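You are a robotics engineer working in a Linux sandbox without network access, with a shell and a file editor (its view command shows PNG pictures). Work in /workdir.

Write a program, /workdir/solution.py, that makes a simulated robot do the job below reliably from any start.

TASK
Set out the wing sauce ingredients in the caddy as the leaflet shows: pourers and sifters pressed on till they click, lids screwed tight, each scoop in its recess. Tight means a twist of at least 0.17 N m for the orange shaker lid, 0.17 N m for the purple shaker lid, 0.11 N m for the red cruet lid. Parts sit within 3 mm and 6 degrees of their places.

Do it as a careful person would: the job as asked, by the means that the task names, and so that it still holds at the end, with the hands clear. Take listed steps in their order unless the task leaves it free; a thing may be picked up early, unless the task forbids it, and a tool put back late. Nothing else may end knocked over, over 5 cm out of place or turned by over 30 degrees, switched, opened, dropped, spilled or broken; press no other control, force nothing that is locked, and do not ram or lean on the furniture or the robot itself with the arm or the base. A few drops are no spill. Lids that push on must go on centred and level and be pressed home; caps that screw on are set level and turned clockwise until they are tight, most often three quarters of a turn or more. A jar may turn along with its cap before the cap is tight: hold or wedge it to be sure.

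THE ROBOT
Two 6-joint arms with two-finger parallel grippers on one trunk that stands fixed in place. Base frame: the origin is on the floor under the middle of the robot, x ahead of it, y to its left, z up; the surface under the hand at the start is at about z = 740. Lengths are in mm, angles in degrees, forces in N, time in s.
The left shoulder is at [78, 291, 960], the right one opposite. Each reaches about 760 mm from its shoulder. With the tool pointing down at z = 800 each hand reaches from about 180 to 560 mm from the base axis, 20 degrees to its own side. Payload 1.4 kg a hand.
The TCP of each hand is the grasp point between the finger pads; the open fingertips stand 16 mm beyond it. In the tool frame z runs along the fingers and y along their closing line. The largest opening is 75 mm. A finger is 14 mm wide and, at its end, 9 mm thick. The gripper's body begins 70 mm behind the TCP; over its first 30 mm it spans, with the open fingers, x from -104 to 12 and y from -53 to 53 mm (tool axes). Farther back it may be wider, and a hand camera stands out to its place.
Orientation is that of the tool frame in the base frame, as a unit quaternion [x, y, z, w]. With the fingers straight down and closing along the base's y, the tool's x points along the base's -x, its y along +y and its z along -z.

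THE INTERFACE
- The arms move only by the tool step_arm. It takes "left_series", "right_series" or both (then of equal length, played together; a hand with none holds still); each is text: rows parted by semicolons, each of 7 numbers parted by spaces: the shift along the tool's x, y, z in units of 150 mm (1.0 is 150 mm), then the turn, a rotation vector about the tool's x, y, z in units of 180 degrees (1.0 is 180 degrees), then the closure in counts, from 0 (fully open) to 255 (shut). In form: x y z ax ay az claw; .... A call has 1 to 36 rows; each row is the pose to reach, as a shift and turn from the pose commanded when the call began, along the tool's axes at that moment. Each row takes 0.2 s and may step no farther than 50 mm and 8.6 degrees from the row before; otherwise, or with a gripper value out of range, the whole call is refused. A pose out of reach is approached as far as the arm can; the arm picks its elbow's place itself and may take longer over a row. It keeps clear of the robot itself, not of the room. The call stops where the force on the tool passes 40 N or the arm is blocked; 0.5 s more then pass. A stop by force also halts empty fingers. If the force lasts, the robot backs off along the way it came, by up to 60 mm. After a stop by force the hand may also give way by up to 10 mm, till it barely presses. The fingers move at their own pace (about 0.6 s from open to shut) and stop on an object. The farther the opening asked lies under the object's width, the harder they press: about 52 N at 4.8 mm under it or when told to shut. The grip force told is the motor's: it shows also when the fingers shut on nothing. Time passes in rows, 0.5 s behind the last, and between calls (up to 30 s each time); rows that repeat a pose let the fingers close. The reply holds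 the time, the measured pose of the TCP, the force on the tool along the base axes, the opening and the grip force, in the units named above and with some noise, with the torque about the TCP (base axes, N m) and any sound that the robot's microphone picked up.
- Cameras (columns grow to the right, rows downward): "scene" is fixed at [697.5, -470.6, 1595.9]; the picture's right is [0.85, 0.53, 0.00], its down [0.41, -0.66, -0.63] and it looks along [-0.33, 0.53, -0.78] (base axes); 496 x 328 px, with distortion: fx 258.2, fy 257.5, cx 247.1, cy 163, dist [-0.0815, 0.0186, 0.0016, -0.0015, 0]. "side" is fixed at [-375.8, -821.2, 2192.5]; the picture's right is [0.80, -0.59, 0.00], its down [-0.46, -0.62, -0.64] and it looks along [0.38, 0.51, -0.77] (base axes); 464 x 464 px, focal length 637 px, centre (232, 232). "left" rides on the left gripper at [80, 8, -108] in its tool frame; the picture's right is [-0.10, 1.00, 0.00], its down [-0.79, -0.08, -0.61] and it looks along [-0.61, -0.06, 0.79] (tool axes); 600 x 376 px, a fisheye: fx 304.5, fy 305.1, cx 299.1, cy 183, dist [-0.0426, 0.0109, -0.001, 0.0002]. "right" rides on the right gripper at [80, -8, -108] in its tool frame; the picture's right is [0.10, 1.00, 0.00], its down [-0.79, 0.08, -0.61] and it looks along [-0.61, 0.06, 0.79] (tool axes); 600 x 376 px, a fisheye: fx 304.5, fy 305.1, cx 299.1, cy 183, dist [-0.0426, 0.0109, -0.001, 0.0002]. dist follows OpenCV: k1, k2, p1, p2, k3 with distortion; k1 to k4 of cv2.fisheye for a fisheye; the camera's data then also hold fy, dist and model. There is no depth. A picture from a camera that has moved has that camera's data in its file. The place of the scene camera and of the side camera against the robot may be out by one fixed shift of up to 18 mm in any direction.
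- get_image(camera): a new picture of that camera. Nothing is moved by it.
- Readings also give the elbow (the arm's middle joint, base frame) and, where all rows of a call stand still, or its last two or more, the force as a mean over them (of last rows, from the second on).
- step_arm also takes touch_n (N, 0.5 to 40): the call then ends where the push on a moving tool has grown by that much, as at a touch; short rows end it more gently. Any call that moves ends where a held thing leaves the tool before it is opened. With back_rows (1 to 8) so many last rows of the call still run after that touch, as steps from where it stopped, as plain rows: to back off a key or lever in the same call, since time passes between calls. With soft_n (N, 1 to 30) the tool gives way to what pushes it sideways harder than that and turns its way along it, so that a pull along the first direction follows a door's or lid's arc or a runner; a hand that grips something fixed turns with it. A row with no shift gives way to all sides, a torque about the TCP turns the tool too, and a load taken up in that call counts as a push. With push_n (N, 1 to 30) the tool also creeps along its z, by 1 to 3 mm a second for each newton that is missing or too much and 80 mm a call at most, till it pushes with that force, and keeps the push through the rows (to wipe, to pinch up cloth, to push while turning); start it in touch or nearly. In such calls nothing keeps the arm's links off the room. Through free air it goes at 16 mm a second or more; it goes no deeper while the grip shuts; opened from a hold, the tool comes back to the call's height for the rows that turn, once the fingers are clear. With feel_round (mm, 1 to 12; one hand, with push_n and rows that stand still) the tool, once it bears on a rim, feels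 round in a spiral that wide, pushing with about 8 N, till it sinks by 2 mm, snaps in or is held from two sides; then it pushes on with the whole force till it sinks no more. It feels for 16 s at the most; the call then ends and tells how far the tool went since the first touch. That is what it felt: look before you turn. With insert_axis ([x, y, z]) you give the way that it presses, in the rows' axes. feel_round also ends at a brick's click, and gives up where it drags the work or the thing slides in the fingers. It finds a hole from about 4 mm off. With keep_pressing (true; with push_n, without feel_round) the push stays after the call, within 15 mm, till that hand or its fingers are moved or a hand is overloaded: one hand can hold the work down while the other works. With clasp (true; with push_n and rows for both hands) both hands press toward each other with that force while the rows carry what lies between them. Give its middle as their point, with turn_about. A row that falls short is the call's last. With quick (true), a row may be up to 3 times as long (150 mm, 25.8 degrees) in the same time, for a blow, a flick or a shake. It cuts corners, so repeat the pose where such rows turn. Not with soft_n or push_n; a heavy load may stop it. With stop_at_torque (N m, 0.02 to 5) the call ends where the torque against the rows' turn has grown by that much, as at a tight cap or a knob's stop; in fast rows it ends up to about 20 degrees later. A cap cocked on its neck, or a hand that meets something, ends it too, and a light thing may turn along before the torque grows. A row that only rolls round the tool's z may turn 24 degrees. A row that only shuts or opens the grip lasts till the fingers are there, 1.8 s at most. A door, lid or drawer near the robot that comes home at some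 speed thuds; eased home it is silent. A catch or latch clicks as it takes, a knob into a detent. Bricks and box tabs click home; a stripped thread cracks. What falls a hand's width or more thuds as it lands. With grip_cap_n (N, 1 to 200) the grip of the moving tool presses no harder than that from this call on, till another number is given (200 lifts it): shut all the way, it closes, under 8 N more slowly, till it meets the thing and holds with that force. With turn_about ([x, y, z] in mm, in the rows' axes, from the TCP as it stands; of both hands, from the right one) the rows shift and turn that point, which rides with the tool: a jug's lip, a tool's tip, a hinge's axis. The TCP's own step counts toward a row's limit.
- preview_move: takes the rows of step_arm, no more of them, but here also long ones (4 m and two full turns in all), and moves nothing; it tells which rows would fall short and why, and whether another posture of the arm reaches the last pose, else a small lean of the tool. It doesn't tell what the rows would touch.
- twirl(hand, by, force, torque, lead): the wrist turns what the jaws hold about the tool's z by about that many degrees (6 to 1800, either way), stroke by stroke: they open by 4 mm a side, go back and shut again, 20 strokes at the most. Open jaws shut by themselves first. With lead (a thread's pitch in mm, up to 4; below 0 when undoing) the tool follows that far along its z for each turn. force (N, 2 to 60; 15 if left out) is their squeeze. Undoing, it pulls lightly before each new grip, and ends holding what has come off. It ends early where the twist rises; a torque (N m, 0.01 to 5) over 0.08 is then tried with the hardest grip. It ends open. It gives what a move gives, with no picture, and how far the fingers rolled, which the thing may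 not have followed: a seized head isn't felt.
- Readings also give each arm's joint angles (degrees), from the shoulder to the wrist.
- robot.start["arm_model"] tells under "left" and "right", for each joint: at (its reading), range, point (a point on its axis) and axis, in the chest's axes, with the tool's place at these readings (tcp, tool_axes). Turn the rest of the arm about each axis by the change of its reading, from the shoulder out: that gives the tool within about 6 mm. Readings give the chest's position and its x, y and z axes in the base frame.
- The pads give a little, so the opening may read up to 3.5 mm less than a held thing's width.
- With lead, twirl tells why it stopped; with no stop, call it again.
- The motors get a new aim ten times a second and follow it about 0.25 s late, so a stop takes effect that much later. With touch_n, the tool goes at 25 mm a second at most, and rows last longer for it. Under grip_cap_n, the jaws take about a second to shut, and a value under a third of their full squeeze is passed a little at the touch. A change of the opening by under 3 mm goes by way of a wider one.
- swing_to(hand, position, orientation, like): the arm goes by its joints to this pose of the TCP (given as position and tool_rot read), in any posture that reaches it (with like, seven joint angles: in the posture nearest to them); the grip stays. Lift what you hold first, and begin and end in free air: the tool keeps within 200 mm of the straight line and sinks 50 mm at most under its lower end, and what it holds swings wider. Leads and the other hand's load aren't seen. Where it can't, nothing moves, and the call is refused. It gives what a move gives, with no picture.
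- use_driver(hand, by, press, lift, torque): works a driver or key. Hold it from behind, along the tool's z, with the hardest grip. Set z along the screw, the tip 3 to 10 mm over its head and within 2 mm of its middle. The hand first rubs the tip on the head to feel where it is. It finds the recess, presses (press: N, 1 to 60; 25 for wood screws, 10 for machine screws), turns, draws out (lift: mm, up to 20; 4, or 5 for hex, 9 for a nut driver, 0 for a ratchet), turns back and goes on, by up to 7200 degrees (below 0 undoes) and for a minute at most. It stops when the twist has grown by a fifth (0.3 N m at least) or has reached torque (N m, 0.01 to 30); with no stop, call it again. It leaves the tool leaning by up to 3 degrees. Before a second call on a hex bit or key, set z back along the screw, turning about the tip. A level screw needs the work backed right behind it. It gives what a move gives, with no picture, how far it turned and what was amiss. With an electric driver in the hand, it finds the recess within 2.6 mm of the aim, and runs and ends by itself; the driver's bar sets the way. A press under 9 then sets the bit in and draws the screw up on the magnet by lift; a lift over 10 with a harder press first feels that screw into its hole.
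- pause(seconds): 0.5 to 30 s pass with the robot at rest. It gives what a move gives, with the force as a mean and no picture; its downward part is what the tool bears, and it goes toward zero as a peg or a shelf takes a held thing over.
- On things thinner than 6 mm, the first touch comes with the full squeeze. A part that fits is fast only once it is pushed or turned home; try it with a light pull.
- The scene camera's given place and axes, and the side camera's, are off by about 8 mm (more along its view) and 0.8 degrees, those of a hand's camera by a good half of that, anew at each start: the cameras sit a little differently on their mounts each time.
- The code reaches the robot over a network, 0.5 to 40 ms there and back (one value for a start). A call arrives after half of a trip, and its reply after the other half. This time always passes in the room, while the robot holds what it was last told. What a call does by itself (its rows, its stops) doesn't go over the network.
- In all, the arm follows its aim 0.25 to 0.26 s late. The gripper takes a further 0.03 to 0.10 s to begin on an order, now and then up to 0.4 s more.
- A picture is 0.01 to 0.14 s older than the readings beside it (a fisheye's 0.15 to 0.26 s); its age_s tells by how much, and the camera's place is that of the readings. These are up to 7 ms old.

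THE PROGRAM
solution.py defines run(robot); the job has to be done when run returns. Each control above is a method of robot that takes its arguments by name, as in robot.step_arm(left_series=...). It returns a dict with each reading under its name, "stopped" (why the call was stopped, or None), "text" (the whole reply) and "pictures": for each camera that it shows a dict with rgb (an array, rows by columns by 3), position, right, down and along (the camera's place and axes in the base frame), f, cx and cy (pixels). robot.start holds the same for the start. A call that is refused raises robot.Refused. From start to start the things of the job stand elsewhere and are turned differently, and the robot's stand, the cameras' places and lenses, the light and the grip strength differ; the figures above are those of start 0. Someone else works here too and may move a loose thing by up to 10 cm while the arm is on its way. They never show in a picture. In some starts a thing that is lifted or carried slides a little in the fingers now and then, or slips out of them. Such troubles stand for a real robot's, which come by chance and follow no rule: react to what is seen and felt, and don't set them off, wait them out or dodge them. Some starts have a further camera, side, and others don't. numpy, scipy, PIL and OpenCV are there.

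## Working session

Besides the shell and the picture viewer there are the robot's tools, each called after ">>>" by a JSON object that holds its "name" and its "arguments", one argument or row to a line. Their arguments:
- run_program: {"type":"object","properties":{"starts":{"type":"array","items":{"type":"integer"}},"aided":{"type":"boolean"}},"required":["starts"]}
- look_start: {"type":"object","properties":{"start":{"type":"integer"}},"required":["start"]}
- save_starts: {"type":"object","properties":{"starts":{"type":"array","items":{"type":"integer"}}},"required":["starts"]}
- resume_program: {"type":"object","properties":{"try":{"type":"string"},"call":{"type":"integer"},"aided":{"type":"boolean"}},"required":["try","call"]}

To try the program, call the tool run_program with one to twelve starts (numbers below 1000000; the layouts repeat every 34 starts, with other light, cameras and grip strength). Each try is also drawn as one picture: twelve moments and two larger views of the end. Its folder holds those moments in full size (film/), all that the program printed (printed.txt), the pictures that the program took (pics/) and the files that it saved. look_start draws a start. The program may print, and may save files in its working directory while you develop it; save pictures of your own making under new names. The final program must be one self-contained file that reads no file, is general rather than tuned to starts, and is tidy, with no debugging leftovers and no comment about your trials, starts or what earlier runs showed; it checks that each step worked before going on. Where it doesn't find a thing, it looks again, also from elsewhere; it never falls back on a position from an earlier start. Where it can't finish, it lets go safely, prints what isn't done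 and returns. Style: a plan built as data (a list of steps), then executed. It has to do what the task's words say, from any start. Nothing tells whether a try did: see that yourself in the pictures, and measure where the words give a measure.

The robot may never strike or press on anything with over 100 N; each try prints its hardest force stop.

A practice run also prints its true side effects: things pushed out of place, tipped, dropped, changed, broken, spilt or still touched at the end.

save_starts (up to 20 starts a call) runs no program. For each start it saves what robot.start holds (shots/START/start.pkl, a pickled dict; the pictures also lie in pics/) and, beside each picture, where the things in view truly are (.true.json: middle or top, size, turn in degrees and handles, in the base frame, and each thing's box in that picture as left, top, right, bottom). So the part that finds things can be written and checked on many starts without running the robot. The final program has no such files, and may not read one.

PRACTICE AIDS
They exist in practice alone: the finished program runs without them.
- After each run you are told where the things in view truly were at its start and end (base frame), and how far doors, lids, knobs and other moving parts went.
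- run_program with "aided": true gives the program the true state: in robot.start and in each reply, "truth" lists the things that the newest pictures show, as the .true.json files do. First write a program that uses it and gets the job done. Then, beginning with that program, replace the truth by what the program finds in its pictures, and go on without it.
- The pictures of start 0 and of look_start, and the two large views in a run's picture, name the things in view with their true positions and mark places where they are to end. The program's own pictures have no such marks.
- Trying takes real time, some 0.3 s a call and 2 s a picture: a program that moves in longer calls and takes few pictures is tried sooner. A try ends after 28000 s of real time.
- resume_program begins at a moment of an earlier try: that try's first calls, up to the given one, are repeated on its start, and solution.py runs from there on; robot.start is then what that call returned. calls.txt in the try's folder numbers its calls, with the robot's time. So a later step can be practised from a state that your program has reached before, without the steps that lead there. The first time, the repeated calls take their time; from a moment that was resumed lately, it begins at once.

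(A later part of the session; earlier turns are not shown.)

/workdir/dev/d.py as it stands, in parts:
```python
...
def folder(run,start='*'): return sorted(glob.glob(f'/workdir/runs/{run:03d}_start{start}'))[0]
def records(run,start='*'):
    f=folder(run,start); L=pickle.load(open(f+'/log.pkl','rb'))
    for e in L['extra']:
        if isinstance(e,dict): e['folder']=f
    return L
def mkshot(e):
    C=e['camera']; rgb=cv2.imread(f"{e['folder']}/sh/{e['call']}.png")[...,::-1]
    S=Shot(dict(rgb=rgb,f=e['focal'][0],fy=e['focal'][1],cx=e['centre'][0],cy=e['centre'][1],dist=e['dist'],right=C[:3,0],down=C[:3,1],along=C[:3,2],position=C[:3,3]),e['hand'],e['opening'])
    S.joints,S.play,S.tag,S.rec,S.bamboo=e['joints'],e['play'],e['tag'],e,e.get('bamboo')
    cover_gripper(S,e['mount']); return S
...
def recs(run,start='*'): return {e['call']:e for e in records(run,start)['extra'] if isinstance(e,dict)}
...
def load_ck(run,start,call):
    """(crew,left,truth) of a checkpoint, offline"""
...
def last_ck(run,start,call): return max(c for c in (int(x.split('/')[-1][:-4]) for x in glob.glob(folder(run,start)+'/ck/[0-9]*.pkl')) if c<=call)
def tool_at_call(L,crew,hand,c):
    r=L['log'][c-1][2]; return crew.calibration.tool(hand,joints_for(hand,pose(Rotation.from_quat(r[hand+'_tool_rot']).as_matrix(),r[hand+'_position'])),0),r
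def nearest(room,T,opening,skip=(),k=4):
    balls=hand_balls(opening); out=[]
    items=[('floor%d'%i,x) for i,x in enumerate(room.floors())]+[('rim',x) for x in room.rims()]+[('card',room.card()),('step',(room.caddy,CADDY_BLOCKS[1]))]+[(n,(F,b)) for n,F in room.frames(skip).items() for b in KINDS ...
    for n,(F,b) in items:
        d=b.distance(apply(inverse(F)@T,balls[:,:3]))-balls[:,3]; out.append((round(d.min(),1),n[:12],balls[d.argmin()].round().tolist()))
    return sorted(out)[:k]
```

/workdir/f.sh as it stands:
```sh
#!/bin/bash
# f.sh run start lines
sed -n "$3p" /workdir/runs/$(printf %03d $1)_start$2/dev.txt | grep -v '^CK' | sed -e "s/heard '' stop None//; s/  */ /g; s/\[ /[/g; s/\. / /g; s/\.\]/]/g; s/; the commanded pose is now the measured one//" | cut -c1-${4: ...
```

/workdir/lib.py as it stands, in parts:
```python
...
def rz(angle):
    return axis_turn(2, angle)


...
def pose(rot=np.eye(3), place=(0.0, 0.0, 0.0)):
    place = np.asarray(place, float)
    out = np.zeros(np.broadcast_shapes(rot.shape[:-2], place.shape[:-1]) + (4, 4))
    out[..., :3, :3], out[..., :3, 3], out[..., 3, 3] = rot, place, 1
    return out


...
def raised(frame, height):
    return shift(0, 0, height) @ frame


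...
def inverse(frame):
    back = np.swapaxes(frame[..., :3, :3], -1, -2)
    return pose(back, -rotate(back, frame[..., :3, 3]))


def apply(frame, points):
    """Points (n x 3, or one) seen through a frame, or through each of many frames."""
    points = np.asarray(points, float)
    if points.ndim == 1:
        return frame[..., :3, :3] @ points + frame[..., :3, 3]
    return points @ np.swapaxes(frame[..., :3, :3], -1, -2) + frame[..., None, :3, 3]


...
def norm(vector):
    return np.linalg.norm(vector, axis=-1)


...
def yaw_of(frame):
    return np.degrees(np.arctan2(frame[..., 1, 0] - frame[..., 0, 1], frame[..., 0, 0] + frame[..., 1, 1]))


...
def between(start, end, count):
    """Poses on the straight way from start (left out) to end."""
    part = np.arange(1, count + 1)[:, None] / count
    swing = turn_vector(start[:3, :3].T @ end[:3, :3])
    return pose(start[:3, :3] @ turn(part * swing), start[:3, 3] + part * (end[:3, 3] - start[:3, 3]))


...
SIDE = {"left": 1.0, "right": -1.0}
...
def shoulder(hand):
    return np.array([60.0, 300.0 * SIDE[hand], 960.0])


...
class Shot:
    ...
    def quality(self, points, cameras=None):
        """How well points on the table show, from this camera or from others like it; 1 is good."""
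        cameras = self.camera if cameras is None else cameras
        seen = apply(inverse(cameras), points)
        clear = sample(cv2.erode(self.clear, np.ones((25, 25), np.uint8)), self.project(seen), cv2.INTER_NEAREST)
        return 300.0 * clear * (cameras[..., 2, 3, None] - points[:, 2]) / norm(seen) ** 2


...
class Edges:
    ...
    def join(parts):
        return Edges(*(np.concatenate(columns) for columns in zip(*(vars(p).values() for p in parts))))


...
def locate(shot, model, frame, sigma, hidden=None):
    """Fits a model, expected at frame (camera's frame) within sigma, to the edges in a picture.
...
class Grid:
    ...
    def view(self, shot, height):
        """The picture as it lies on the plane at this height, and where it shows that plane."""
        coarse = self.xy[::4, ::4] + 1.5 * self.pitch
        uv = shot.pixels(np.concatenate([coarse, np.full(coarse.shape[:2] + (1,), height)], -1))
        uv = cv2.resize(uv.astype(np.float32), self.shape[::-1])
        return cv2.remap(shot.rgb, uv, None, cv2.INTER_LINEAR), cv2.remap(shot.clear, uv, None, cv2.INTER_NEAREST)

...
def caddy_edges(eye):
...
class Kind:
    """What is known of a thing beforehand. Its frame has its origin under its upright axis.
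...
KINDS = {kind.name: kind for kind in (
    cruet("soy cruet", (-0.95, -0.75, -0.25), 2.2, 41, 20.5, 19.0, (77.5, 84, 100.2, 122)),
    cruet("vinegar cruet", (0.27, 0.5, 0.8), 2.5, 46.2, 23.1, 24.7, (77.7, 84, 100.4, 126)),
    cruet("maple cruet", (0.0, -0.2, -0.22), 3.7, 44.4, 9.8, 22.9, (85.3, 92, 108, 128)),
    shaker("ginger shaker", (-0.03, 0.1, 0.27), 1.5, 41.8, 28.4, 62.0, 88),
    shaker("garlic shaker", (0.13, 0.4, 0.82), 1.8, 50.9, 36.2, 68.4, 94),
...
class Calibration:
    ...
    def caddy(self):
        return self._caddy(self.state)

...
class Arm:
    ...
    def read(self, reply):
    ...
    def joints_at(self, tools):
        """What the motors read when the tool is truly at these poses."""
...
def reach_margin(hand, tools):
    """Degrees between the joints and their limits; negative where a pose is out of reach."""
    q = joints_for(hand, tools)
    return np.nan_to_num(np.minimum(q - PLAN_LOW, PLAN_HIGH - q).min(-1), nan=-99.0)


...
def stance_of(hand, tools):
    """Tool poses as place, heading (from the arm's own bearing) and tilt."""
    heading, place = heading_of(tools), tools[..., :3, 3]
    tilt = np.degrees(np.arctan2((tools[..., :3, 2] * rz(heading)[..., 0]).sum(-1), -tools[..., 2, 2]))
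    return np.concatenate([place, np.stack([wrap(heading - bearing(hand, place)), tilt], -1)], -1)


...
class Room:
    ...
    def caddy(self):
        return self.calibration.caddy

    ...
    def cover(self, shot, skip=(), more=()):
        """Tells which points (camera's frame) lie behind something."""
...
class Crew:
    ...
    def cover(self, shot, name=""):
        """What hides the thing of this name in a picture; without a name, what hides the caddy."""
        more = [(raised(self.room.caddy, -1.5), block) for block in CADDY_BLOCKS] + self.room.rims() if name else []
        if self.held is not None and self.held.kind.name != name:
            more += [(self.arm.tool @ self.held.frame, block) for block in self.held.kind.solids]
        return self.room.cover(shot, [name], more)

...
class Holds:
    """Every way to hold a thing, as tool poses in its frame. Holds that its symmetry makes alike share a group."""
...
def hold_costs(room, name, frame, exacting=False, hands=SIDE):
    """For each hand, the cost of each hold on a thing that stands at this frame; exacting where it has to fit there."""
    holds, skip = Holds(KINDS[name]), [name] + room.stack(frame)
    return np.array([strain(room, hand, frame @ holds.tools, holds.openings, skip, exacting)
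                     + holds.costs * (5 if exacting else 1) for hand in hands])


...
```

```bash
cd /workdir; ./f.sh 32 60 '362,395' 220; ./py <<'E'
crew,left,truth=load_ck(32,35,654)
room=crew.room
print('caddy',room.caddy[:3,3],yaw_of(room.caddy))
for n,F in room.loose.items(): print(n,F[:3,3].round(0),round(yaw_of(F)))
print([ (t[:3,3].round(0),round(yaw_of(t))) for t in room.trays], room.leaflet[:3,3],yaw_of(room.leaflet))
n='beige pourer'; F=room.loose[n]; H=Holds(KINDS[n])
c=hold_costs(room,n,F); print(np.isfinite(c).sum(1),c.min(1))
print('dist',norm((F[:3,3]-shoulder('right'))[:2]))
r=reach_margin('right',F@H.tools); ok=r>-3.5
for k in np.flatnonzero(ok): 
    T=F@H.tools[k]; print(stance_of('right',T)[3:].round(0),r[k].round(1),reach_margin('right',raised(T,50)).round(1),nearest(room,T,H.openings[k],[n],2),c[1,k].round(1))
E
```

```text
800 take orange right
800 !! MOVED orange [69 21 0] to [792.0, -310.0, 750.0] yaw 50.0 48.0 tilt 0 0
803 caddy --
803 see orange NO sup 0.40 seen 1.00 ch [0 0 0 0 0 0] lean 0.0 err [19.7 -65.9 0 ]
orange shaker lid: it is not where it was
orange shaker lid: no hand can bring it there
orange shaker lid: no hand can bring it there
orange shaker lid: no hand can bring it there
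orange shaker lid: no hand can bring it there
817 STOP stopped in row 27 (right hand): the arm was blocked (hand on something outside) F [-3 1 0.7] [527 -406 756 -45 -2]
orange shaker lid: no hand can bring it there
orange shaker lid: no hand can bring it there
820 STEP screw_on orange shaker lid False 20 calls cpu 103
820 take hTB right
823 caddy sup 0.62 seen 0.72 surprise 0.8 d [-0.4 -0.4 0.2 -0 0 0 ]
823 see hTB ok sup 0.70 seen 1.00 ch [-2.3 -0.2 0 0.7 0.4 1.1] lean 0.4 err [0.2 2.8 0 ]
827 see hTB ok sup 0.64 seen 0.91 ch [-0.2 -1 1.1 -0.3 0.2 -0.1] lean 0.6 err [-0 1.8 1.2]
830 closed off [0.1 -0.1 -0.2] opening 12.6 / 13.0 F [-0.4 -0.2 0.6]
832 see hTB ok sup 0.67 seen 0.30 ch [0 -0.3 -0.3 0 -0 -0.1] lean 0.6 err [-0.3 2.4 1.1]
833 taken stance [406 -174 804 -20 26] open 12.6 in hand [-60.6 -0.1 57.1] F [0.2 0.3 -0.4] true [246.9 -9.8 38 ] yaw -1 tilt 0
836 caddy sup 0.70 seen 0.63 surprise 1.2 d [0.9 0.6 -0 -0 -0.1 -0 ]
836 see hTB ok sup 0.66 seen 0.32 ch [0.1 -0.3 0 -0.1 0 0.1] lean 0.5 err [0.3 1.1 0.9]
839 caddy sup 0.67 seen 0.57 surprise 0.6 d [0.1 0 -0.1 -0 0 -0 ]
839 see hTB ok sup 0.72 seen 0.32 ch [-0 -0.2 -0 -0.1 0 -0 ] lean 0.3 err [0.5 1.4 1.1]
844 approach off [0.4 0 8.4 0 -0 -0 ] push -0.3 [-50 26] true [-64.8 -3.4 21 ] yaw 0 tilt 1
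847 descend off [0.6 -0.1 0.4 0.1 0.1 -0.1] push 3.1 true [-64.8 -2.4 13 ] yaw 0 tilt 1
849 let_go off [0.2 -0.1 0.1 0.1 0 0.2] push -0.1 true [-64.8 -2.4 13 ] yaw 0 tilt 3
852 caddy sup 0.68 seen 0.59 surprise 1.1 d [-0.5 -0.1 0.2 0 0 0.1]
852 see hTB ok sup 0.66 seen 0.84 ch [-0.8 0.6 0.3 -0 -0 0.6] lean 0.0 err [0.1 1.2 0.3]
852 left 1.1 true [-64.8 -2.4 13 ] yaw 0 tilt 3 seat [-63.9 -1.8 13 ]
852 STEP set_in half tablespoon scoop True 32 calls cpu 8
852 take hts right

caddy [500.75  20.96 740.  ] -88.79385560639561
blue pourer [ 414. -457.  740.] 0
beige pourer [ 648. -151.  740.] 0
yellow sifter [ 720. -397.  740.] 0
white sifter [ 721. -269.  740.] 0
red cruet lid [ 539. -192.  744.] 0
orange shaker lid [ 590. -451.  740.] 0
purple shaker lid [342. -28. 740.] 0
half teaspoon scoop [ 370. -379.  744.] 85
teaspoon scoop [ 489. -267.  744.] -90
half tablespoon scoop [ 487. -212.  744.] -89
tablespoon scoop [ 620. -302.  744.] -94
[(array([ 514., -294.,  740.]), 1), (array([469., 313., 740.]), 1)] [685.66  69.79 740.  ] 1.0994052515244228
[0 1] [ inf 3.46]
dist 606.8913213736771
[-14.  32.] 18.1 13.6 [(np.float64(-12.2), 'maple cruet', [-2.0, 40.0, -79.0, 15.0]), (np.float64(-2.1), 'rim', [2.0, -26.0, 11.0, 4.0])] inf
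[-4. 32.] 20.2 16.0 [(np.float64(-18.3), 'maple cruet', [-2.0, 40.0, -79.0, 15.0]), (np.float64(-2.9), 'rim', [-2.0, -26.0, 11.0, 4.0])] inf
[ 6. 32.] 20.0 15.8 [(np.float64(-13.7), 'maple cruet', [-2.0, 40.0, -79.0, 15.0]), (np.float64(-5.0), 'rim', [-2.0, -26.0, 11.0, 4.0])] inf
[16. 32.] 17.6 13.0 [(np.float64(-5.6), 'rim', [2.0, -26.0, 11.0, 4.0]), (np.float64(-3.8), 'maple cruet', [-2.0, 40.0, -79.0, 15.0])] inf
[26. 32.] 12.2 6.4 [(np.float64(-2.7), 'rim', [2.0, -26.0, 11.0, 4.0]), (np.float64(-2.4), 'maple cruet', [-30.0, 40.0, -79.0, 15.0])] inf
[36. 32.] 1.4 -14.2 [(np.float64(-0.2), 'rim', [2.0, -26.0, 3.0, 4.0]), (np.float64(1.4), 'step', [0.0, 27.0, -20.0, 7.0])] inf
[-34.  32.] 3.9 -6.8 [(np.float64(-8.1), 'maple cruet', [35.0, 0.0, -122.0, 11.0]), (np.float64(-5.7), 'maple cruet', [35.0, 0.0, -122.0, 11.0])] inf
[-24.  32.] 13.4 7.8 [(np.float64(-4.9), 'maple cruet', [-2.0, 13.0, -79.0, 15.0]), (np.float64(-2.7), 'rim', [2.0, -26.0, 11.0, 4.0])] inf
[-14.  37.] 31.4 28.7 [(np.float64(-18.6), 'maple cruet', [-2.0, 40.0, -79.0, 15.0]), (np.float64(-2.1), 'rim', [2.0, -26.0, 11.0, 4.0])] inf
[-4. 37.] 33.2 30.6 [(np.float64(-22.1), 'maple cruet', [-2.0, 40.0, -79.0, 15.0]), (np.float64(-2.9), 'rim', [-2.0, -26.0, 11.0, 4.0])] inf
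[ 6. 37.] 33.0 30.5 [(np.float64(-11.7), 'maple cruet', [-2.0, 40.0, -79.0, 15.0]), (np.float64(-4.5), 'rim', [-2.0, -26.0, 11.0, 4.0])] inf
[16. 37.] 30.9 28.1 [(np.float64(-6.9), 'maple cruet', [-30.0, 40.0, -79.0, 15.0]), (np.float64(-5.8), 'rim', [2.0, -26.0, 11.0, 4.0])] inf
[26. 37.] 26.4 23.3 [(np.float64(-2.4), 'rim', [2.0, -26.0, 11.0, 4.0]), (np.float64(-2.1), 'step', [0.0, 27.0, -20.0, 7.0])] inf
[36. 37.] 18.8 14.8 [(np.float64(-0.6), 'rim', [2.0, -26.0, 3.0, 4.0]), (np.float64(2.0), 'step', [0.0, 27.0, -20.0, 7.0])] inf
[46. 37.] 4.9 -3.6 [(np.float64(2.4), 'rim', [2.0, -26.0, 3.0, 4.0]), (np.float64(4.5), 'floor0', [2.0, 26.0, 11.0, 4.0])] inf
[-45.  37.] 8.0 1.4 [(np.float64(-16.9), 'maple cruet', [15.0, 0.0, -122.0, 11.0]), (np.float64(-11.0), 'maple cruet', [35.0, 0.0, -122.0, 11.0])] inf
[-34.  37.] 20.3 16.5 [(np.float64(-10.7), 'maple cruet', [-2.0, 13.0, -79.0, 15.0]), (np.float64(-8.4), 'maple cruet', [15.0, 0.0, -122.0, 11.0])] inf
[-24.  37.] 27.3 24.3 [(np.float64(-10.7), 'maple cruet', [-2.0, 40.0, -79.0, 15.0]), (np.float64(-2.7), 'rim', [2.0, -26.0, 11.0, 4.0])] inf
[-14.  41.] 39.4 37.5 [(np.float64(-23.4), 'maple cruet', [-2.0, 40.0, -79.0, 15.0]), (np.float64(-2.1), 'rim', [2.0, -26.0, 11.0, 4.0])] inf
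[-4. 41.] 41.2 39.4 [(np.float64(-21.4), 'maple cruet', [-2.0, 40.0, -79.0, 15.0]), (np.float64(-5.5), 'maple cruet', [-30.0, 40.0, -79.0, 15.0])] inf
[ 6. 41.] 41.1 39.2 [(np.float64(-11.6), 'maple cruet', [-30.0, 40.0, -79.0, 15.0]), (np.float64(-5.9), 'maple cruet', [-30.0, 40.0, -79.0, 15.0])] inf
[16. 41.] 38.9 37.0 [(np.float64(-7.2), 'maple cruet', [-30.0, 40.0, -79.0, 15.0]), (np.float64(-6.0), 'rim', [2.0, -26.0, 11.0, 4.0])] inf
[26. 41.] 34.6 32.5 [(np.float64(-2.3), 'step', [0.0, 27.0, -20.0, 7.0]), (np.float64(-2.2), 'rim', [2.0, -26.0, 11.0, 4.0])] inf
[36. 41.] 27.6 24.9 [(np.float64(-1.0), 'rim', [2.0, -26.0, 3.0, 4.0]), (np.float64(2.9), 'step', [0.0, 27.0, -20.0, 7.0])] inf
[46. 41.] 16.0 12.0 [(np.float64(2.0), 'rim', [2.0, -26.0, 3.0, 4.0]), (np.float64(4.5), 'floor0', [2.0, 26.0, 11.0, 4.0])] 3.5
[-45.  41.] 18.4 14.8 [(np.float64(-11.6), 'maple cruet', [15.0, 0.0, -122.0, 11.0]), (np.float64(-10.4), 'maple cruet', [15.0, 0.0, -122.0, 11.0])] inf
[-34.  41.] 29.0 26.4 [(np.float64(-15.6), 'maple cruet', [-2.0, 13.0, -79.0, 15.0]), (np.float64(-8.6), 'maple cruet', [15.0, 0.0, -122.0, 11.0])] inf
[-24.  41.] 35.5 33.4 [(np.float64(-15.5), 'maple cruet', [-2.0, 40.0, -79.0, 15.0]), (np.float64(-2.6), 'rim', [2.0, -26.0, 11.0, 4.0])] inf
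[-14.  45.] 46.2 44.9 [(np.float64(-28.0), 'maple cruet', [-2.0, 40.0, -79.0, 15.0]), (np.float64(-5.4), 'maple cruet', [-30.0, 40.0, -79.0, 15.0])] inf
[-4. 45.] 47.9 46.7 [(np.float64(-20.7), 'maple cruet', [-2.0, 40.0, -79.0, 15.0]), (np.float64(-7.6), 'maple cruet', [-30.0, 40.0, -79.0, 15.0])] inf
[ 6. 45.] 47.8 46.6 [(np.float64(-13.9), 'maple cruet', [-30.0, 40.0, -79.0, 15.0]), (np.float64(-6.4), 'maple cruet', [-30.0, 40.0, -79.0, 15.0])] inf
[16. 45.] 45.7 44.4 [(np.float64(-5.8), 'rim', [2.0, -26.0, 11.0, 4.0]), (np.float64(-5.7), 'maple cruet', [-30.0, 40.0, -79.0, 15.0])] inf
[26. 45.] 41.4 39.9 [(np.float64(-2.0), 'rim', [2.0, -26.0, 11.0, 4.0]), (np.float64(-1.8), 'step', [0.0, 27.0, -20.0, 7.0])] inf
[36. 45.] 34.6 32.7 [(np.float64(-1.4), 'rim', [2.0, -26.0, 3.0, 4.0]), (np.float64(3.3), 'step', [2.0, 26.0, -7.0, 5.0])] inf
[46. 45.] 23.8 21.2 [(np.float64(-0.7), 'tablespoon s', [87.0, 0.0, -118.0, 24.0]), (np.float64(1.7), 'rim', [2.0, -26.0, 3.0, 4.0])] inf
[56. 45.] 3.2 -4.1 [(np.float64(-5.9), 'tablespoon s', [87.0, 0.0, -118.0, 24.0]), (np.float64(-5.8), 'tablespoon s', [87.0, 0.0, -118.0, 24.0])] inf
[-55.  45.] 8.2 3.3 [(np.float64(-20.0), 'maple cruet', [-2.0, -13.0, -79.0, 15.0]), (np.float64(-14.2), 'maple cruet', [-44.0, 0.0, -115.0, 31.0])] inf
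[-45.  45.] 25.9 23.5 [(np.float64(-15.3), 'maple cruet', [-44.0, 0.0, -115.0, 31.0]), (np.float64(-14.0), 'maple cruet', [15.0, 0.0, -122.0, 11.0])] inf
[-35.  45.] 35.9 34.2 [(np.float64(-20.0), 'maple cruet', [-2.0, 13.0, -79.0, 15.0]), (np.float64(-11.7), 'maple cruet', [-44.0, 0.0, -150.0, 31.0])] inf
[-24.  45.] 42.3 40.9 [(np.float64(-20.0), 'maple cruet', [-2.0, 40.0, -79.0, 15.0]), (np.float64(-4.1), 'maple cruet', [-44.0, 0.0, -115.0, 31.0])] inf
[-14.  48.] 50.6 49.7 [(np.float64(-31.3), 'maple cruet', [-2.0, 40.0, -79.0, 15.0]), (np.float64(-6.1), 'floor1', [87.0, 0.0, -118.0, 24.0])] inf
[-4. 48.] 51.4 51.5 [(np.float64(-20.1), 'maple cruet', [-2.0, 40.0, -79.0, 15.0]), (np.float64(-6.5), 'maple cruet', [-30.0, 40.0, -79.0, 15.0])] inf
[ 6. 48.] 51.3 51.4 [(np.float64(-13.7), 'maple cruet', [-30.0, 40.0, -79.0, 15.0]), (np.float64(-9.3), 'half tablesp', [87.0, 0.0, -118.0, 24.0])] inf
[16. 48.] 50.1 49.2 [(np.float64(-5.7), 'rim', [2.0, -26.0, 11.0, 4.0]), (np.float64(-5.0), 'step', [0.0, 27.0, -20.0, 7.0])] inf
[26. 48.] 45.9 44.8 [(np.float64(-2.0), 'rim', [2.0, -26.0, 3.0, 4.0]), (np.float64(-1.3), 'step', [0.0, 27.0, -20.0, 7.0])] inf
[36. 48.] 39.0 37.7 [(np.float64(-1.8), 'rim', [2.0, -26.0, 3.0, 4.0]), (np.float64(1.9), 'tablespoon s', [87.0, 0.0, -118.0, 24.0])] inf
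[46. 48.] 28.5 26.7 [(np.float64(-8.2), 'tablespoon s', [87.0, 0.0, -118.0, 24.0]), (np.float64(-0.7), 'tablespoon s', [87.0, 0.0, -118.0, 24.0])] inf
[56. 48.] 10.1 6.2 [(np.float64(-13.9), 'tablespoon s', [87.0, 0.0, -118.0, 24.0]), (np.float64(-13.2), 'tablespoon s', [87.0, 0.0, -118.0, 24.0])] inf
[-55.  48.] 14.3 11.1 [(np.float64(-22.9), 'maple cruet', [-2.0, -13.0, -79.0, 15.0]), (np.float64(-19.8), 'maple cruet', [-44.0, 0.0, -115.0, 31.0])] inf
[-45.  48.] 30.6 28.9 [(np.float64(-21.4), 'maple cruet', [-44.0, 0.0, -115.0, 31.0]), (np.float64(-17.1), 'maple cruet', [-44.0, 0.0, -115.0, 31.0])] inf
[-35.  48.] 40.4 39.1 [(np.float64(-23.1), 'maple cruet', [-2.0, 13.0, -79.0, 15.0]), (np.float64(-16.1), 'maple cruet', [-44.0, 0.0, -115.0, 31.0])] inf
[-24.  48.] 46.7 45.7 [(np.float64(-23.1), 'maple cruet', [-2.0, 40.0, -79.0, 15.0]), (np.float64(-9.3), 'floor1', [87.0, 0.0, -118.0, 24.0])] inf
[-14.  52.] 51.6 55.4 [(np.float64(-31.8), 'maple cruet', [-2.0, 40.0, -79.0, 15.0]), (np.float64(-13.0), 'floor1', [87.0, 0.0, -118.0, 24.0])] inf
[-4. 52.] 52.3 57.2 [(np.float64(-22.2), 'maple cruet', [-30.0, 40.0, -79.0, 15.0]), (np.float64(-14.0), 'rim', [87.0, 0.0, -118.0, 24.0])] inf
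[ 6. 52.] 52.2 57.1 [(np.float64(-19.6), 'half tablesp', [87.0, 0.0, -118.0, 24.0]), (np.float64(-11.9), 'maple cruet', [-30.0, 40.0, -79.0, 15.0])] inf
[16. 52.] 51.4 54.9 [(np.float64(-7.2), 'half tablesp', [87.0, 0.0, -118.0, 24.0]), (np.float64(-6.0), 'floor2', [87.0, 0.0, -118.0, 24.0])] inf
[26. 52.] 49.8 50.5 [(np.float64(-6.0), 'floor2', [87.0, 0.0, -118.0, 24.0]), (np.float64(-2.5), 'rim', [2.0, -26.0, 3.0, 4.0])] inf
[36. 52.] 44.2 43.5 [(np.float64(-6.0), 'floor2', [87.0, 0.0, -118.0, 24.0]), (np.float64(-2.3), 'rim', [2.0, -26.0, 3.0, 4.0])] inf
[46. 52.] 34.0 32.8 [(np.float64(-15.9), 'tablespoon s', [87.0, 0.0, -118.0, 24.0]), (np.float64(-6.0), 'floor2', [87.0, 0.0, -118.0, 24.0])] inf
[56. 52.] 16.8 14.6 [(np.float64(-23.9), 'tablespoon s', [87.0, 0.0, -118.0, 24.0]), (np.float64(-18.7), 'tablespoon s', [87.0, 0.0, -118.0, 24.0])] inf
[-55.  52.] 20.5 18.6 [(np.float64(-26.5), 'maple cruet', [-44.0, 0.0, -115.0, 31.0]), (np.float64(-25.5), 'maple cruet', [-2.0, -13.0, -79.0, 15.0])] inf
[-45.  52.] 36.0 35.0 [(np.float64(-29.0), 'maple cruet', [-44.0, 0.0, -115.0, 31.0]), (np.float64(-25.3), 'maple cruet', [-44.0, 0.0, -115.0, 31.0])] inf
[-35.  52.] 45.6 44.9 [(np.float64(-26.9), 'maple cruet', [-2.0, 13.0, -79.0, 15.0]), (np.float64(-21.0), 'maple cruet', [-44.0, 0.0, -115.0, 31.0])] inf
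[-24.  52.] 50.1 51.4 [(np.float64(-27.1), 'maple cruet', [-2.0, 40.0, -79.0, 15.0]), (np.float64(-20.0), 'floor1', [87.0, 0.0, -118.0, 24.0])] inf
[-14.  57.] 51.9 59.1 [(np.float64(-31.9), 'maple cruet', [-2.0, 40.0, -79.0, 15.0]), (np.float64(-15.6), 'floor0', [87.0, 0.0, -118.0, 24.0])] inf
[-4. 57.] 52.5 59.9 [(np.float64(-23.3), 'rim', [87.0, 0.0, -118.0, 24.0]), (np.float64(-21.2), 'maple cruet', [-30.0, 40.0, -79.0, 15.0])] inf
[ 6. 57.] 52.5 59.8 [(np.float64(-19.6), 'floor2', [87.0, 0.0, -118.0, 24.0]), (np.float64(-19.2), 'half tablesp', [87.0, 0.0, -118.0, 24.0])] inf
[16. 57.] 51.7 58.9 [(np.float64(-19.6), 'floor2', [87.0, 0.0, -118.0, 24.0]), (np.float64(-15.6), 'floor0', [87.0, 0.0, -118.0, 24.0])] inf
[26. 57.] 50.2 51.6 [(np.float64(-19.6), 'floor2', [87.0, 0.0, -118.0, 24.0]), (np.float64(-15.6), 'floor0', [87.0, 0.0, -118.0, 24.0])] inf
[36. 57.] 42.4 42.4 [(np.float64(-19.6), 'floor2', [87.0, 0.0, -118.0, 24.0]), (np.float64(-15.6), 'floor0', [87.0, 0.0, -118.0, 24.0])] inf
[46. 57.] 34.3 34.3 [(np.float64(-19.6), 'floor2', [87.0, 0.0, -118.0, 24.0]), (np.float64(-15.6), 'floor0', [87.0, 0.0, -118.0, 24.0])] inf
[56. 57.] 23.3 22.4 [(np.float64(-19.6), 'floor2', [87.0, 0.0, -118.0, 24.0]), (np.float64(-16.8), 'tablespoon s', [87.0, 0.0, -118.0, 24.0])] inf
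[-55.  57.] 26.7 26.0 [(np.float64(-32.4), 'floor1', [87.0, 0.0, -118.0, 24.0]), (np.float64(-32.4), 'maple cruet', [-44.0, 0.0, -115.0, 31.0])] inf
[-45.  57.] 35.6 35.6 [(np.float64(-32.4), 'floor1', [87.0, 0.0, -118.0, 24.0]), (np.float64(-32.4), 'maple cruet', [-44.0, 0.0, -115.0, 31.0])] inf
[-35.  57.] 43.9 43.9 [(np.float64(-32.4), 'floor1', [87.0, 0.0, -118.0, 24.0]), (np.float64(-28.8), 'maple cruet', [-2.0, 13.0, -79.0, 15.0])] inf
[-24.  57.] 50.5 53.2 [(np.float64(-32.4), 'floor1', [87.0, 0.0, -118.0, 24.0]), (np.float64(-30.6), 'maple cruet', [-2.0, 40.0, -79.0, 15.0])] inf
[-14.  62.] 48.2 54.9 [(np.float64(-30.8), 'maple cruet', [-30.0, 40.0, -79.0, 15.0]), (np.float64(-29.2), 'floor0', [87.0, 0.0, -118.0, 24.0])] inf
[-4. 62.] 45.9 52.6 [(np.float64(-29.2), 'floor0', [87.0, 0.0, -118.0, 24.0]), (np.float64(-20.2), 'maple cruet', [-30.0, 40.0, -79.0, 15.0])] inf
[ 6. 62.] 46.1 52.8 [(np.float64(-29.2), 'floor0', [87.0, 0.0, -118.0, 24.0]), (np.float64(-18.8), 'floor2', [87.0, 0.0, -118.0, 24.0])] inf
[16. 62.] 48.9 55.5 [(np.float64(-29.2), 'floor0', [87.0, 0.0, -118.0, 24.0]), (np.float64(-18.8), 'floor2', [87.0, 0.0, -118.0, 24.0])] inf
[26. 62.] 49.5 49.5 [(np.float64(-29.2), 'floor0', [87.0, 0.0, -118.0, 24.0]), (np.float64(-18.8), 'floor2', [87.0, 0.0, -118.0, 24.0])] inf
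[36. 62.] 39.5 39.5 [(np.float64(-29.2), 'floor0', [87.0, 0.0, -118.0, 24.0]), (np.float64(-18.8), 'floor2', [87.0, 0.0, -118.0, 24.0])] inf
[46. 62.] 30.6 30.6 [(np.float64(-29.2), 'floor0', [87.0, 0.0, -118.0, 24.0]), (np.float64(-18.8), 'floor2', [87.0, 0.0, -118.0, 24.0])] inf
[56. 62.] 23.3 23.3 [(np.float64(-29.2), 'floor0', [87.0, 0.0, -118.0, 24.0]), (np.float64(-18.8), 'floor2', [87.0, 0.0, -118.0, 24.0])] inf
[-65.  62.] -0.1 -1.2 [(np.float64(-29.2), 'floor0', [87.0, 0.0, -118.0, 24.0]), (np.float64(-26.3), 'maple cruet', [-2.0, -13.0, -79.0, 15.0])] inf
[-55.  62.] 24.4 24.4 [(np.float64(-36.5), 'maple cruet', [-44.0, 0.0, -115.0, 31.0]), (np.float64(-31.2), 'maple cruet', [-2.0, -13.0, -79.0, 15.0])] inf
[-45.  62.] 32.0 32.0 [(np.float64(-38.0), 'maple cruet', [-44.0, 0.0, -115.0, 31.0]), (np.float64(-29.2), 'floor0', [87.0, 0.0, -118.0, 24.0])] inf
[-35.  62.] 41.1 41.1 [(np.float64(-30.3), 'maple cruet', [-2.0, 13.0, -79.0, 15.0]), (np.float64(-29.2), 'floor0', [87.0, 0.0, -118.0, 24.0])] inf
[-24.  62.] 50.1 51.3 [(np.float64(-29.8), 'maple cruet', [-2.0, 40.0, -79.0, 15.0]), (np.float64(-29.2), 'floor0', [87.0, 0.0, -118.0, 24.0])] inf
[-14.  67.] 38.5 44.9 [(np.float64(-42.8), 'floor0', [87.0, 0.0, -118.0, 24.0]), (np.float64(-31.9), 'maple cruet', [-30.0, 40.0, -79.0, 15.0])] inf
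[-4. 67.] 36.2 42.7 [(np.float64(-42.8), 'floor0', [87.0, 0.0, -118.0, 24.0]), (np.float64(-19.3), 'maple cruet', [-30.0, 40.0, -79.0, 15.0])] inf
[ 6. 67.] 36.4 42.9 [(np.float64(-42.8), 'floor0', [87.0, 0.0, -118.0, 24.0]), (np.float64(-10.7), 'step', [-2.0, 29.0, -34.0, 9.0])] inf
[16. 67.] 39.1 45.5 [(np.float64(-42.8), 'floor0', [87.0, 0.0, -118.0, 24.0]), (np.float64(-5.2), 'floor2', [87.0, 0.0, -118.0, 24.0])] inf
[26. 67.] 44.6 47.6 [(np.float64(-42.8), 'floor0', [87.0, 0.0, -118.0, 24.0]), (np.float64(-5.2), 'floor2', [87.0, 0.0, -118.0, 24.0])] inf
[36. 67.] 36.9 36.9 [(np.float64(-42.8), 'floor0', [87.0, 0.0, -118.0, 24.0]), (np.float64(-5.2), 'floor2', [87.0, 0.0, -118.0, 24.0])] inf
[46. 67.] 27.2 27.2 [(np.float64(-42.8), 'floor0', [87.0, 0.0, -118.0, 24.0]), (np.float64(-5.2), 'floor2', [87.0, 0.0, -118.0, 24.0])] inf
[56. 67.] 19.0 19.0 [(np.float64(-42.8), 'floor0', [87.0, 0.0, -118.0, 24.0]), (np.float64(-5.2), 'floor2', [87.0, 0.0, -118.0, 24.0])] inf
[-65.  67.] 7.5 8.4 [(np.float64(-42.8), 'floor0', [87.0, 0.0, -118.0, 24.0]), (np.float64(-28.5), 'maple cruet', [-2.0, -13.0, -79.0, 15.0])] inf
[-55.  67.] 20.2 20.2 [(np.float64(-42.8), 'floor0', [87.0, 0.0, -118.0, 24.0]), (np.float64(-33.5), 'maple cruet', [-2.0, -13.0, -79.0, 15.0])] inf
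[-45.  67.] 28.7 28.7 [(np.float64(-42.8), 'floor0', [87.0, 0.0, -118.0, 24.0]), (np.float64(-32.4), 'maple cruet', [-44.0, 0.0, -115.0, 31.0])] inf
[-35.  67.] 38.6 38.6 [(np.float64(-42.8), 'floor0', [87.0, 0.0, -118.0, 24.0]), (np.float64(-32.0), 'maple cruet', [-44.0, 0.0, -115.0, 31.0])] inf
[-24.  67.] 43.4 49.5 [(np.float64(-42.8), 'floor0', [87.0, 0.0, -118.0, 24.0]), (np.float64(-29.2), 'maple cruet', [-2.0, 40.0, -79.0, 15.0])] inf
```

```bash
cd /workdir; ./py <<'E'
L=records(32,60); crew,left,truth=load_ck(32,60,800)
for c in range(811,820):
    name,args,r=L['log'][c-1][:3]
    if 'right_position' in r: print(c,name,np.round(r['right_position']),np.round(r['right_joint angles']) if 'right_joint angles' in r else '',len(args.get('right_series','').split(';')),str(r.get('stopped'))[:60],[k[:50] for k in r if 'hand out' in k])
a=L['log'][816][1]['right_series'].split(';')
for x in a[::3]: print((np.array(x.split(),float)*[150,150,150,180,180,180,1]).round(0))
for s,c in ((35,666),(45,291),(43,1066)):
    L=records(32,s); print(s)
    for k in range(c-1,c+1):
        name,args,r=L['log'][k-1][:3]; h='left' if 'left_series' in args else 'right'
        if h+'_position' in r: print(k,name,h,np.round(r[h+'_position']),np.round(r[h+'_joint angles']) if h+'_joint angles' in r else '',len(args.get(h+'_series','').split(';')),[(k[:20],str(r[k])[:230]) for k in r if 'hand out' in k])
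E
```

```text
811 step_arm [ 503. -402.  928.] [-15.  48.   0.  47.  80.  95.  43.] 1 None []
812 pause [ 503. -402.  928.] [-15.  48.   0.  47.  80.  95.  43.] 1 None []
814 step_arm [ 536. -409.  970.] [-15.  56.   0.  23.  89.  95.  43.] 1 None []
815 step_arm [ 498. -401.  968.] [-15.  41.   0.  51.  78.  95.  43.] 1 None []
816 step_arm [ 514. -404. 1006.] [-15.  46.   0.  33.  87.  95.  43.] 1 None []
817 step_arm [ 523. -407.  755.] [-17.  77.   0.  33.  75.  89.  42.] 1 stopped in row 27 (right hand): the arm was blocked (hand on []
818 step_arm [ 521. -408.  758.] [-17.  65.   0.  56.  58.  90.  42.] 1 None []
819 step_arm [ 522. -406.  787.] [-16.  62.   0.  54.  63.  91.  42.] 1 None []Traceback (most recent call last):
  File "<string>", line 2, in <module>
    import sys; exec(sys.stdin.read())
                ~~~~^^^^^^^^^^^^^^^^^^
  File "<string>", line 5, in <module>
KeyError: 'right_series'
```

```bash
cd /workdir; cat dev/rec.py; ./py <<'E'
L=records(32,60); print(str(L['log'][816][1])[:600]); print(L['log'][816][2].keys())
crew,left,truth=load_ck(32,60,800); a=crew.arms['right']
T,r=tool_at_call(L,crew,'right',816); a.read(r); print(a.joints, reach_margin('right',T))
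for h in (20,40):
    try: print(a.joints_at(between(T,raised(T,h),8)).round(0))
    except Exception as e: print(e)
for s,c in ((35,666),(45,291),(43,1066)):
    L=records(32,s); print(s)
    for k in range(c-1,c+1):
        name,args,r=L['log'][k-1][:3]
        for h in SIDE:
          if any(k.startswith(h+' hand out') for k in r): print(k,name,h,np.round(r[h+'_position']),np.round(r[h+'_joint angles']),[(k,str(r[k])[:230]) for k in r if 'hand out' in k])
E
```

```text
import pickle,time,numpy as np
np.set_printoptions(precision=2,suppress=True,linewidth=190)
class Recorder:
    def __init__(s,robot): s._r=robot; s.start=robot.start; s.Refused=robot.Refused; s.watch=None; s.log=[]; s.tag=''; s.truth={}; s._truth(robot.start); s.extra=[]; s.base=0; s.first={}
    def _truth(s,r):
        for t in r.get('truth') or []:
            o=s.truth.get(t['name']); s.truth[t['name']]=t
            if o is not None and s.watch: s.watch(o,t)
    def __getattr__(s,n):
        f=getattr(s._r,n)
        def g(**k):
            r=f(**k); s._truth(r); s.log.append((n,{a:b for a,b in k.items() if not a.endswith('series')},{a:b for a,b in r.items() if a not in('left','right','scene','side','pictures','truth','text')},s.tag)); return r
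        return g
    def save(s): pickle.dump(dict(log=s.log,extra=s.extra,truth=s.truth),open('log.pkl','wb'))
{}
dict_keys(['stopped', 'clock', 'left_position', 'left_tool_rot', 'left_contact_force', 'left_moment', 'left_width', 'left_grasp_force', 'left_joint angles', 'left_elbow', 'right_position', 'right_tool_rot', 'right_contact_force', 'right_moment', 'right_width', 'right_grasp_force', 'right_joint angles', 'right_elbow', "right joints allow a turn about the tool's z of", 'chest position', 'chest axes', 'stops so far', 'stopped in row 27 (right hand)'])
[-14.67  46.09  32.75  87.43  95.28  43.09] -3.4878763901351135
[[ -15.   47.   31.   89.   95.   43.]
 [ -15.   48.   28.   90.   95.   43.]
 [ -15.   49.   25.   92.   95.   43.]
 [ -15.   51.   22.   94.   95.   43.]
 [ -15.   53.   16.   97.   95.   43.]
 [ -15.   61.   -1.  106.   95.   43.]
 [ -15.  117. -115.  165.   95.   43.]
 [ -15.  116. -115.  165.   95.   43.]]
a pose is out of reach
35
666 step_arm right [ 581. -181.  920.] [  7.  66.   0.  18.  80.  59. -46.] [('right hand out of reach, approached as far as the arm can', "row 1 (row 1: the arm can't take that pose from this posture; short by 6.0 mm and 1.0 degrees)")]
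45
291 step_arm right [ 205. -321.  831.] [ 11.  10.   0. 138.  50.  99. -30.] [('right hand out of reach, approached as far as the arm can', "row 17 (row 17: the arm would meet the robot's body; short by 4.0 mm and 2.0 degrees)")]
43
1066 step_arm right [418.  52. 974.] [ 53.  51.   0.  36.  88. 131. 104.] [('right hand out of reach, approached as far as the arm can', 'row 5 (row 5: joint 4 at its end (1 is at the shoulder); short by 6.0 mm and 0.0 degrees)')]
```

```bash
cd /workdir; python3 - <<'E'
import glob,re,numpy as np
for f in sorted(glob.glob('runs/03[0-2]_start*/dev.txt')):
    out=[]
    for l in open(f):
        m=re.match(r'(\d+)\s+!! MOVED (\S+) \[(.*?)\] to \[(.*?)\] yaw (\S+) (\S+) tilt (\S+) (\S+)',l)
        if m:
            d=np.array(m[3].split(),float); p=np.array(m[4].split(','),float)
            if np.hypot(*d[:2])>30:
                r=lambda p:min(np.hypot(p[0]-60,p[1]-s) for s in(300,-300))
                out.append(f"{m[1]}:{m[2]} {np.hypot(*d[:2]):.0f} r{r(p-d):.0f}>{r(p):.0f} dz{d[2]:.0f} t{m[8]}")
    print(f[5:-8],' | '.join(out))
E
cat dev/plantest.py
```

```text
032_start35 751:yellow 34 r550>517 dz-11 t0
032_start36 
032_start37 270:TB 72 r379>386 dz0 t0
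032_start41 
032_start43 241:garlic 69 r321>389 dz0 t0 | 638:hTB 54 r397>398 dz-14 t0 | 638:hts 41 r250>279 dz-8 t76 | 638:TB 64 r392>442 dz-9 t0 | 638:purple 43 r543>526 dz0 t0 | 986:TB 218 r444>340 dz23 t1 | 1013:TB 46 r342>337 dz5 t1
032_start45 
032_start53 
032_start60 800:orange 72 r664>732 dz0 t0
from d import *
def room_of(l):
    st,mount,loose,trays,leaf=pickle.load(open(f'/workdir/dev/rooms/{l}.pkl','rb')); cal=Calibration(); cal.state,cal.mount=st,mount
    room=Room(cal); room.loose,room.trays,room.leaflet=dict(loose),trays,leaf; return room
def plan(l):
    room=room_of(l); rng=np.random.default_rng(0); t=time.time(); out=[f'layout {l} n={len(room.loose)} caddy {room.calibration.state[-3:]}']
    P=arrange(room)
    for step in P:
        if step.stage>1 and step.name in room.loose:
            later=room.imagine(seats_of([o for o in PLAN if o.stage<step.stage])); a,b=effort(later,step)[0],effort(room,step)[0]
            if a>b+DETOUR:
                c,h,spot=choose_way(room,step.name,hold_costs(later,step.name,room.caddy@seats_of(PLAN)[step.name]),rng,later)
                out.append(f'  forward {step.name} {a:.1f} {b:.1f} -> {c:.1f} {h} {None if spot is None else spot[:3,3]}')
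                if spot is not None: room.put(step.name,spot)
    line='  '
    for stage in range(0,6):
        steps=[s for s in P if s.stage==stage]
        while steps:
            step=most_urgent(room,steps); steps.remove(step); seat=seats_of(PLAN)[step.name]; txt=step.name.replace('half ','h').replace('tablespoon','TB').replace('teaspoon','ts').split()[0][:6]+':'
            if step.name in room.loose:
                for k in range(3):
                    c,h,spot=choose_way(room,step.name,hold_costs(room,step.name,room.caddy@seat,step.exacting),rng)
                    txt+=f'{h[0]}{c:.1f}'
                    if spot is None: break
                    txt+='>'; room.vacated.append(room.loose[step.name][:3,3]); room.put(step.name,spot)
                room.vacated.append(room.loose[step.name][:3,3])
            room.forget(step.name); room.seated[step.name]=seat
            if stage==4:
                try: c,h,tilt,a,b=choose_strokes(room,step.name); txt+=f'[{h[0]}{c:.1f} t{tilt} s{a-b:.0f}]'
                except Setback: txt+='[NONE]'
            line+=txt+' '
    out.append(line+f' ({time.time()-t:.0f}s)'); return '\n'.join(out)
if __name__=='__main__':
    for l in sys.argv[1:]: print(plan(int(l)),flush=True)
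```

```bash
cd /workdir
./py <<'E'
import re,collections
S=collections.defaultdict(list); bad=[]
for s in (35,36,37,41,43,45,53,60):
    R=recs(32,s)
    for l in open(folder(32,s)+'/dev.txt'):
        pass
    txt=open(folder(32,s)+'/dev.txt').read().splitlines(); st=0
    for i,l in enumerate(txt):
        if re.match(r'\d+ take ',l): st=1
        m=re.match(r'(\d+)\s+see (\S+) (ok|NO) sup (\S+) seen (\S+) .*?(?:err \[(.*)\])?$',l)
        if m and st:
            st=0; e=np.array(m[6].split(),float) if m[6] else np.zeros(3)
            if norm(e[:2])<7: S[m[2]].append(float(m[4]))
            else: bad.append((s,m[1],m[2],m[3],m[4],m[5],e.round().tolist()))
for k,v in S.items(): print(k,np.sort(v))
for b in bad: print(b)
E
```

```text
ginger [0.59 0.62 0.66 0.68 0.69 0.71 0.72 0.73 0.76]
garlic [0.63 0.67 0.67 0.67 0.68 0.7  0.71 0.71 0.72 0.74 0.75]
vinegar [0.68 0.72 0.75 0.77 0.78 0.79 0.81 0.82]
maple [0.64 0.73 0.73 0.76 0.79 0.79 0.79 0.84 0.84 0.85]
soy [0.67 0.69 0.7  0.72 0.73 0.73 0.74 0.8 ]
beige [0.61 0.65 0.72 0.73 0.77 0.77 0.78 0.78 0.8  0.8  0.81]
blue [0.65 0.68 0.72 0.73 0.78 0.79 0.79 0.8  0.8  0.81 0.82 0.83 0.85]
yellow [0.61 0.79 0.83 0.87 0.87 0.88 0.89 0.89 0.91 0.92]
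red [0.84 0.89 0.91 0.91 0.91 0.92 0.92 0.93 0.97]
orange [0.79 0.8  0.87 0.88 0.9  0.92 0.92 0.92 0.94 0.95]
hTB [0.69 0.7  0.7  0.72 0.73 0.74 0.74 0.75 0.76 0.77]
hts [0.59 0.69 0.69 0.69 0.7  0.71 0.72 0.72 0.73 0.73 0.74 0.74 0.76]
ts [0.65 0.67 0.68 0.69 0.7  0.71 0.72 0.72 0.72 0.74 0.76]
TB [0.65 0.67 0.68 0.69 0.72 0.72 0.73 0.74 0.74 0.75 0.76 0.77 0.8 ]
white [0.64 0.64 0.69 0.81 0.85 0.86 0.87 0.9  0.92]
purple [0.83 0.85 0.86 0.89 0.89 0.91 0.92 0.93 0.95]
(37, '273', 'TB', 'NO', '0.39', '1.00', [69.0, 23.0, -0.0])
(43, '795', 'purple', 'NO', '0.22', '1.00', [-4.0, -42.0, 0.0])
(43, '934', 'hTB', 'NO', '0.35', '0.91', [-24.0, -58.0, 0.0])
(43, '976', 'hTB', 'ok', '0.59', '0.98', [72.0, -119.0, -2.0])
(43, '1002', 'hTB', 'ok', '0.63', '0.91', [7.0, 109.0, 14.0])
(43, '1036', 'hts', 'NO', '0.33', '0.94', [-27.0, -28.0, -2.0])
(43, '1050', 'hts', 'ok', '0.52', '0.94', [60.0, 204.0, -6.0])
(43, '1057', 'hts', 'ok', '0.59', '0.91', [64.0, 214.0, 2.0])
(45, '355', 'beige', 'NO', '0.23', '0.92', [-671.0, 228.0, 0.0])
(45, '482', 'beige', 'NO', '0.27', '1.00', [-360.0, 176.0, 18.0])
(45, '495', 'beige', 'ok', '0.63', '0.81', [-303.0, 156.0, 16.0])
(45, '506', 'beige', 'ok', '0.64', '0.81', [-294.0, 154.0, 15.0])
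(45, '518', 'beige', 'ok', '0.57', '0.77', [-295.0, 146.0, 12.0])
(45, '1294', 'beige', 'ok', '0.59', '0.97', [-300.0, 155.0, 19.0])
(45, '1300', 'beige', 'ok', '0.55', '0.74', [-298.0, 153.0, 17.0])
(53, '681', 'purple', 'ok', '0.82', '1.00', [-4.0, 7.0, 2.0])
(60, '803', 'orange', 'NO', '0.40', '1.00', [20.0, -66.0, 0.0])
```

```bash
cd /workdir; ./py <<'E'
rows=[]
for s in (35,36,41,45,53,60):
    R=recs(32,s); L=None
    cks=sorted(int(x.split('/')[-1][:-4]) for x in glob.glob(folder(32,s)+'/ck/[0-9]*.pkl'))
    for c,e in R.items():
        if c<cks[0] or (any(f[0]=='caddy' for f in e['fits']) and c%7): continue
        if not any(f[0]=='caddy' for f in e['fits']) and f'{c}    caddy --' not in open(folder(32,s)+'/dev.txt').read(): continue
        crew,_,_=load_ck(32,s,last_ck(32,s,c)); S=mkshot(e); view=inverse(S.camera)@crew.room.caddy; hid=crew.room.cover(S)
        sig=np.array([3,3,2,.4,.4,.6]); f=locate(S,caddy_edges,view,sig,hid)
        if f.seen<0.3: continue
        g=locate(S,caddy_edges,view@pose(rz(5),[25,20,0]),sig,hid)
        P=apply(crew.room.caddy,caddy_edges(inverse(view)[:3,3]).places); q=S.quality(P); q=q[q>0].mean() if (q>0).any() else 0
        rows.append((f.support,g.support,q,f.seen))
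rows=np.array(rows); print(len(rows)); o=np.argsort(rows[:,0]); print(rows[o[:14]].T); print('wrong support pct',np.percentile(rows[:,1],[5,50,90,99]),'q pct',np.percentile(rows[:,2],[5,25,50,75]))
E
```

```text
64
[[0.37 0.44 0.49 0.5  0.51 0.53 0.55 0.55 0.6  0.61 0.61 0.62 0.62 0.64]
 [0.26 0.27 0.29 0.18 0.26 0.29 0.25 0.21 0.19 0.26 0.16 0.2  0.27 0.25]
 [0.05 0.05 0.07 0.29 0.22 0.22 0.14 0.13 0.5  0.15 0.34 0.32 0.17 0.47]
 [0.72 0.74 0.62 0.38 0.37 0.37 0.6  0.61 0.65 0.41 0.62 0.63 0.48 0.58]]
wrong support pct [0.13 0.19 0.28 0.36] q pct [0.13 0.36 0.67 0.82]
```

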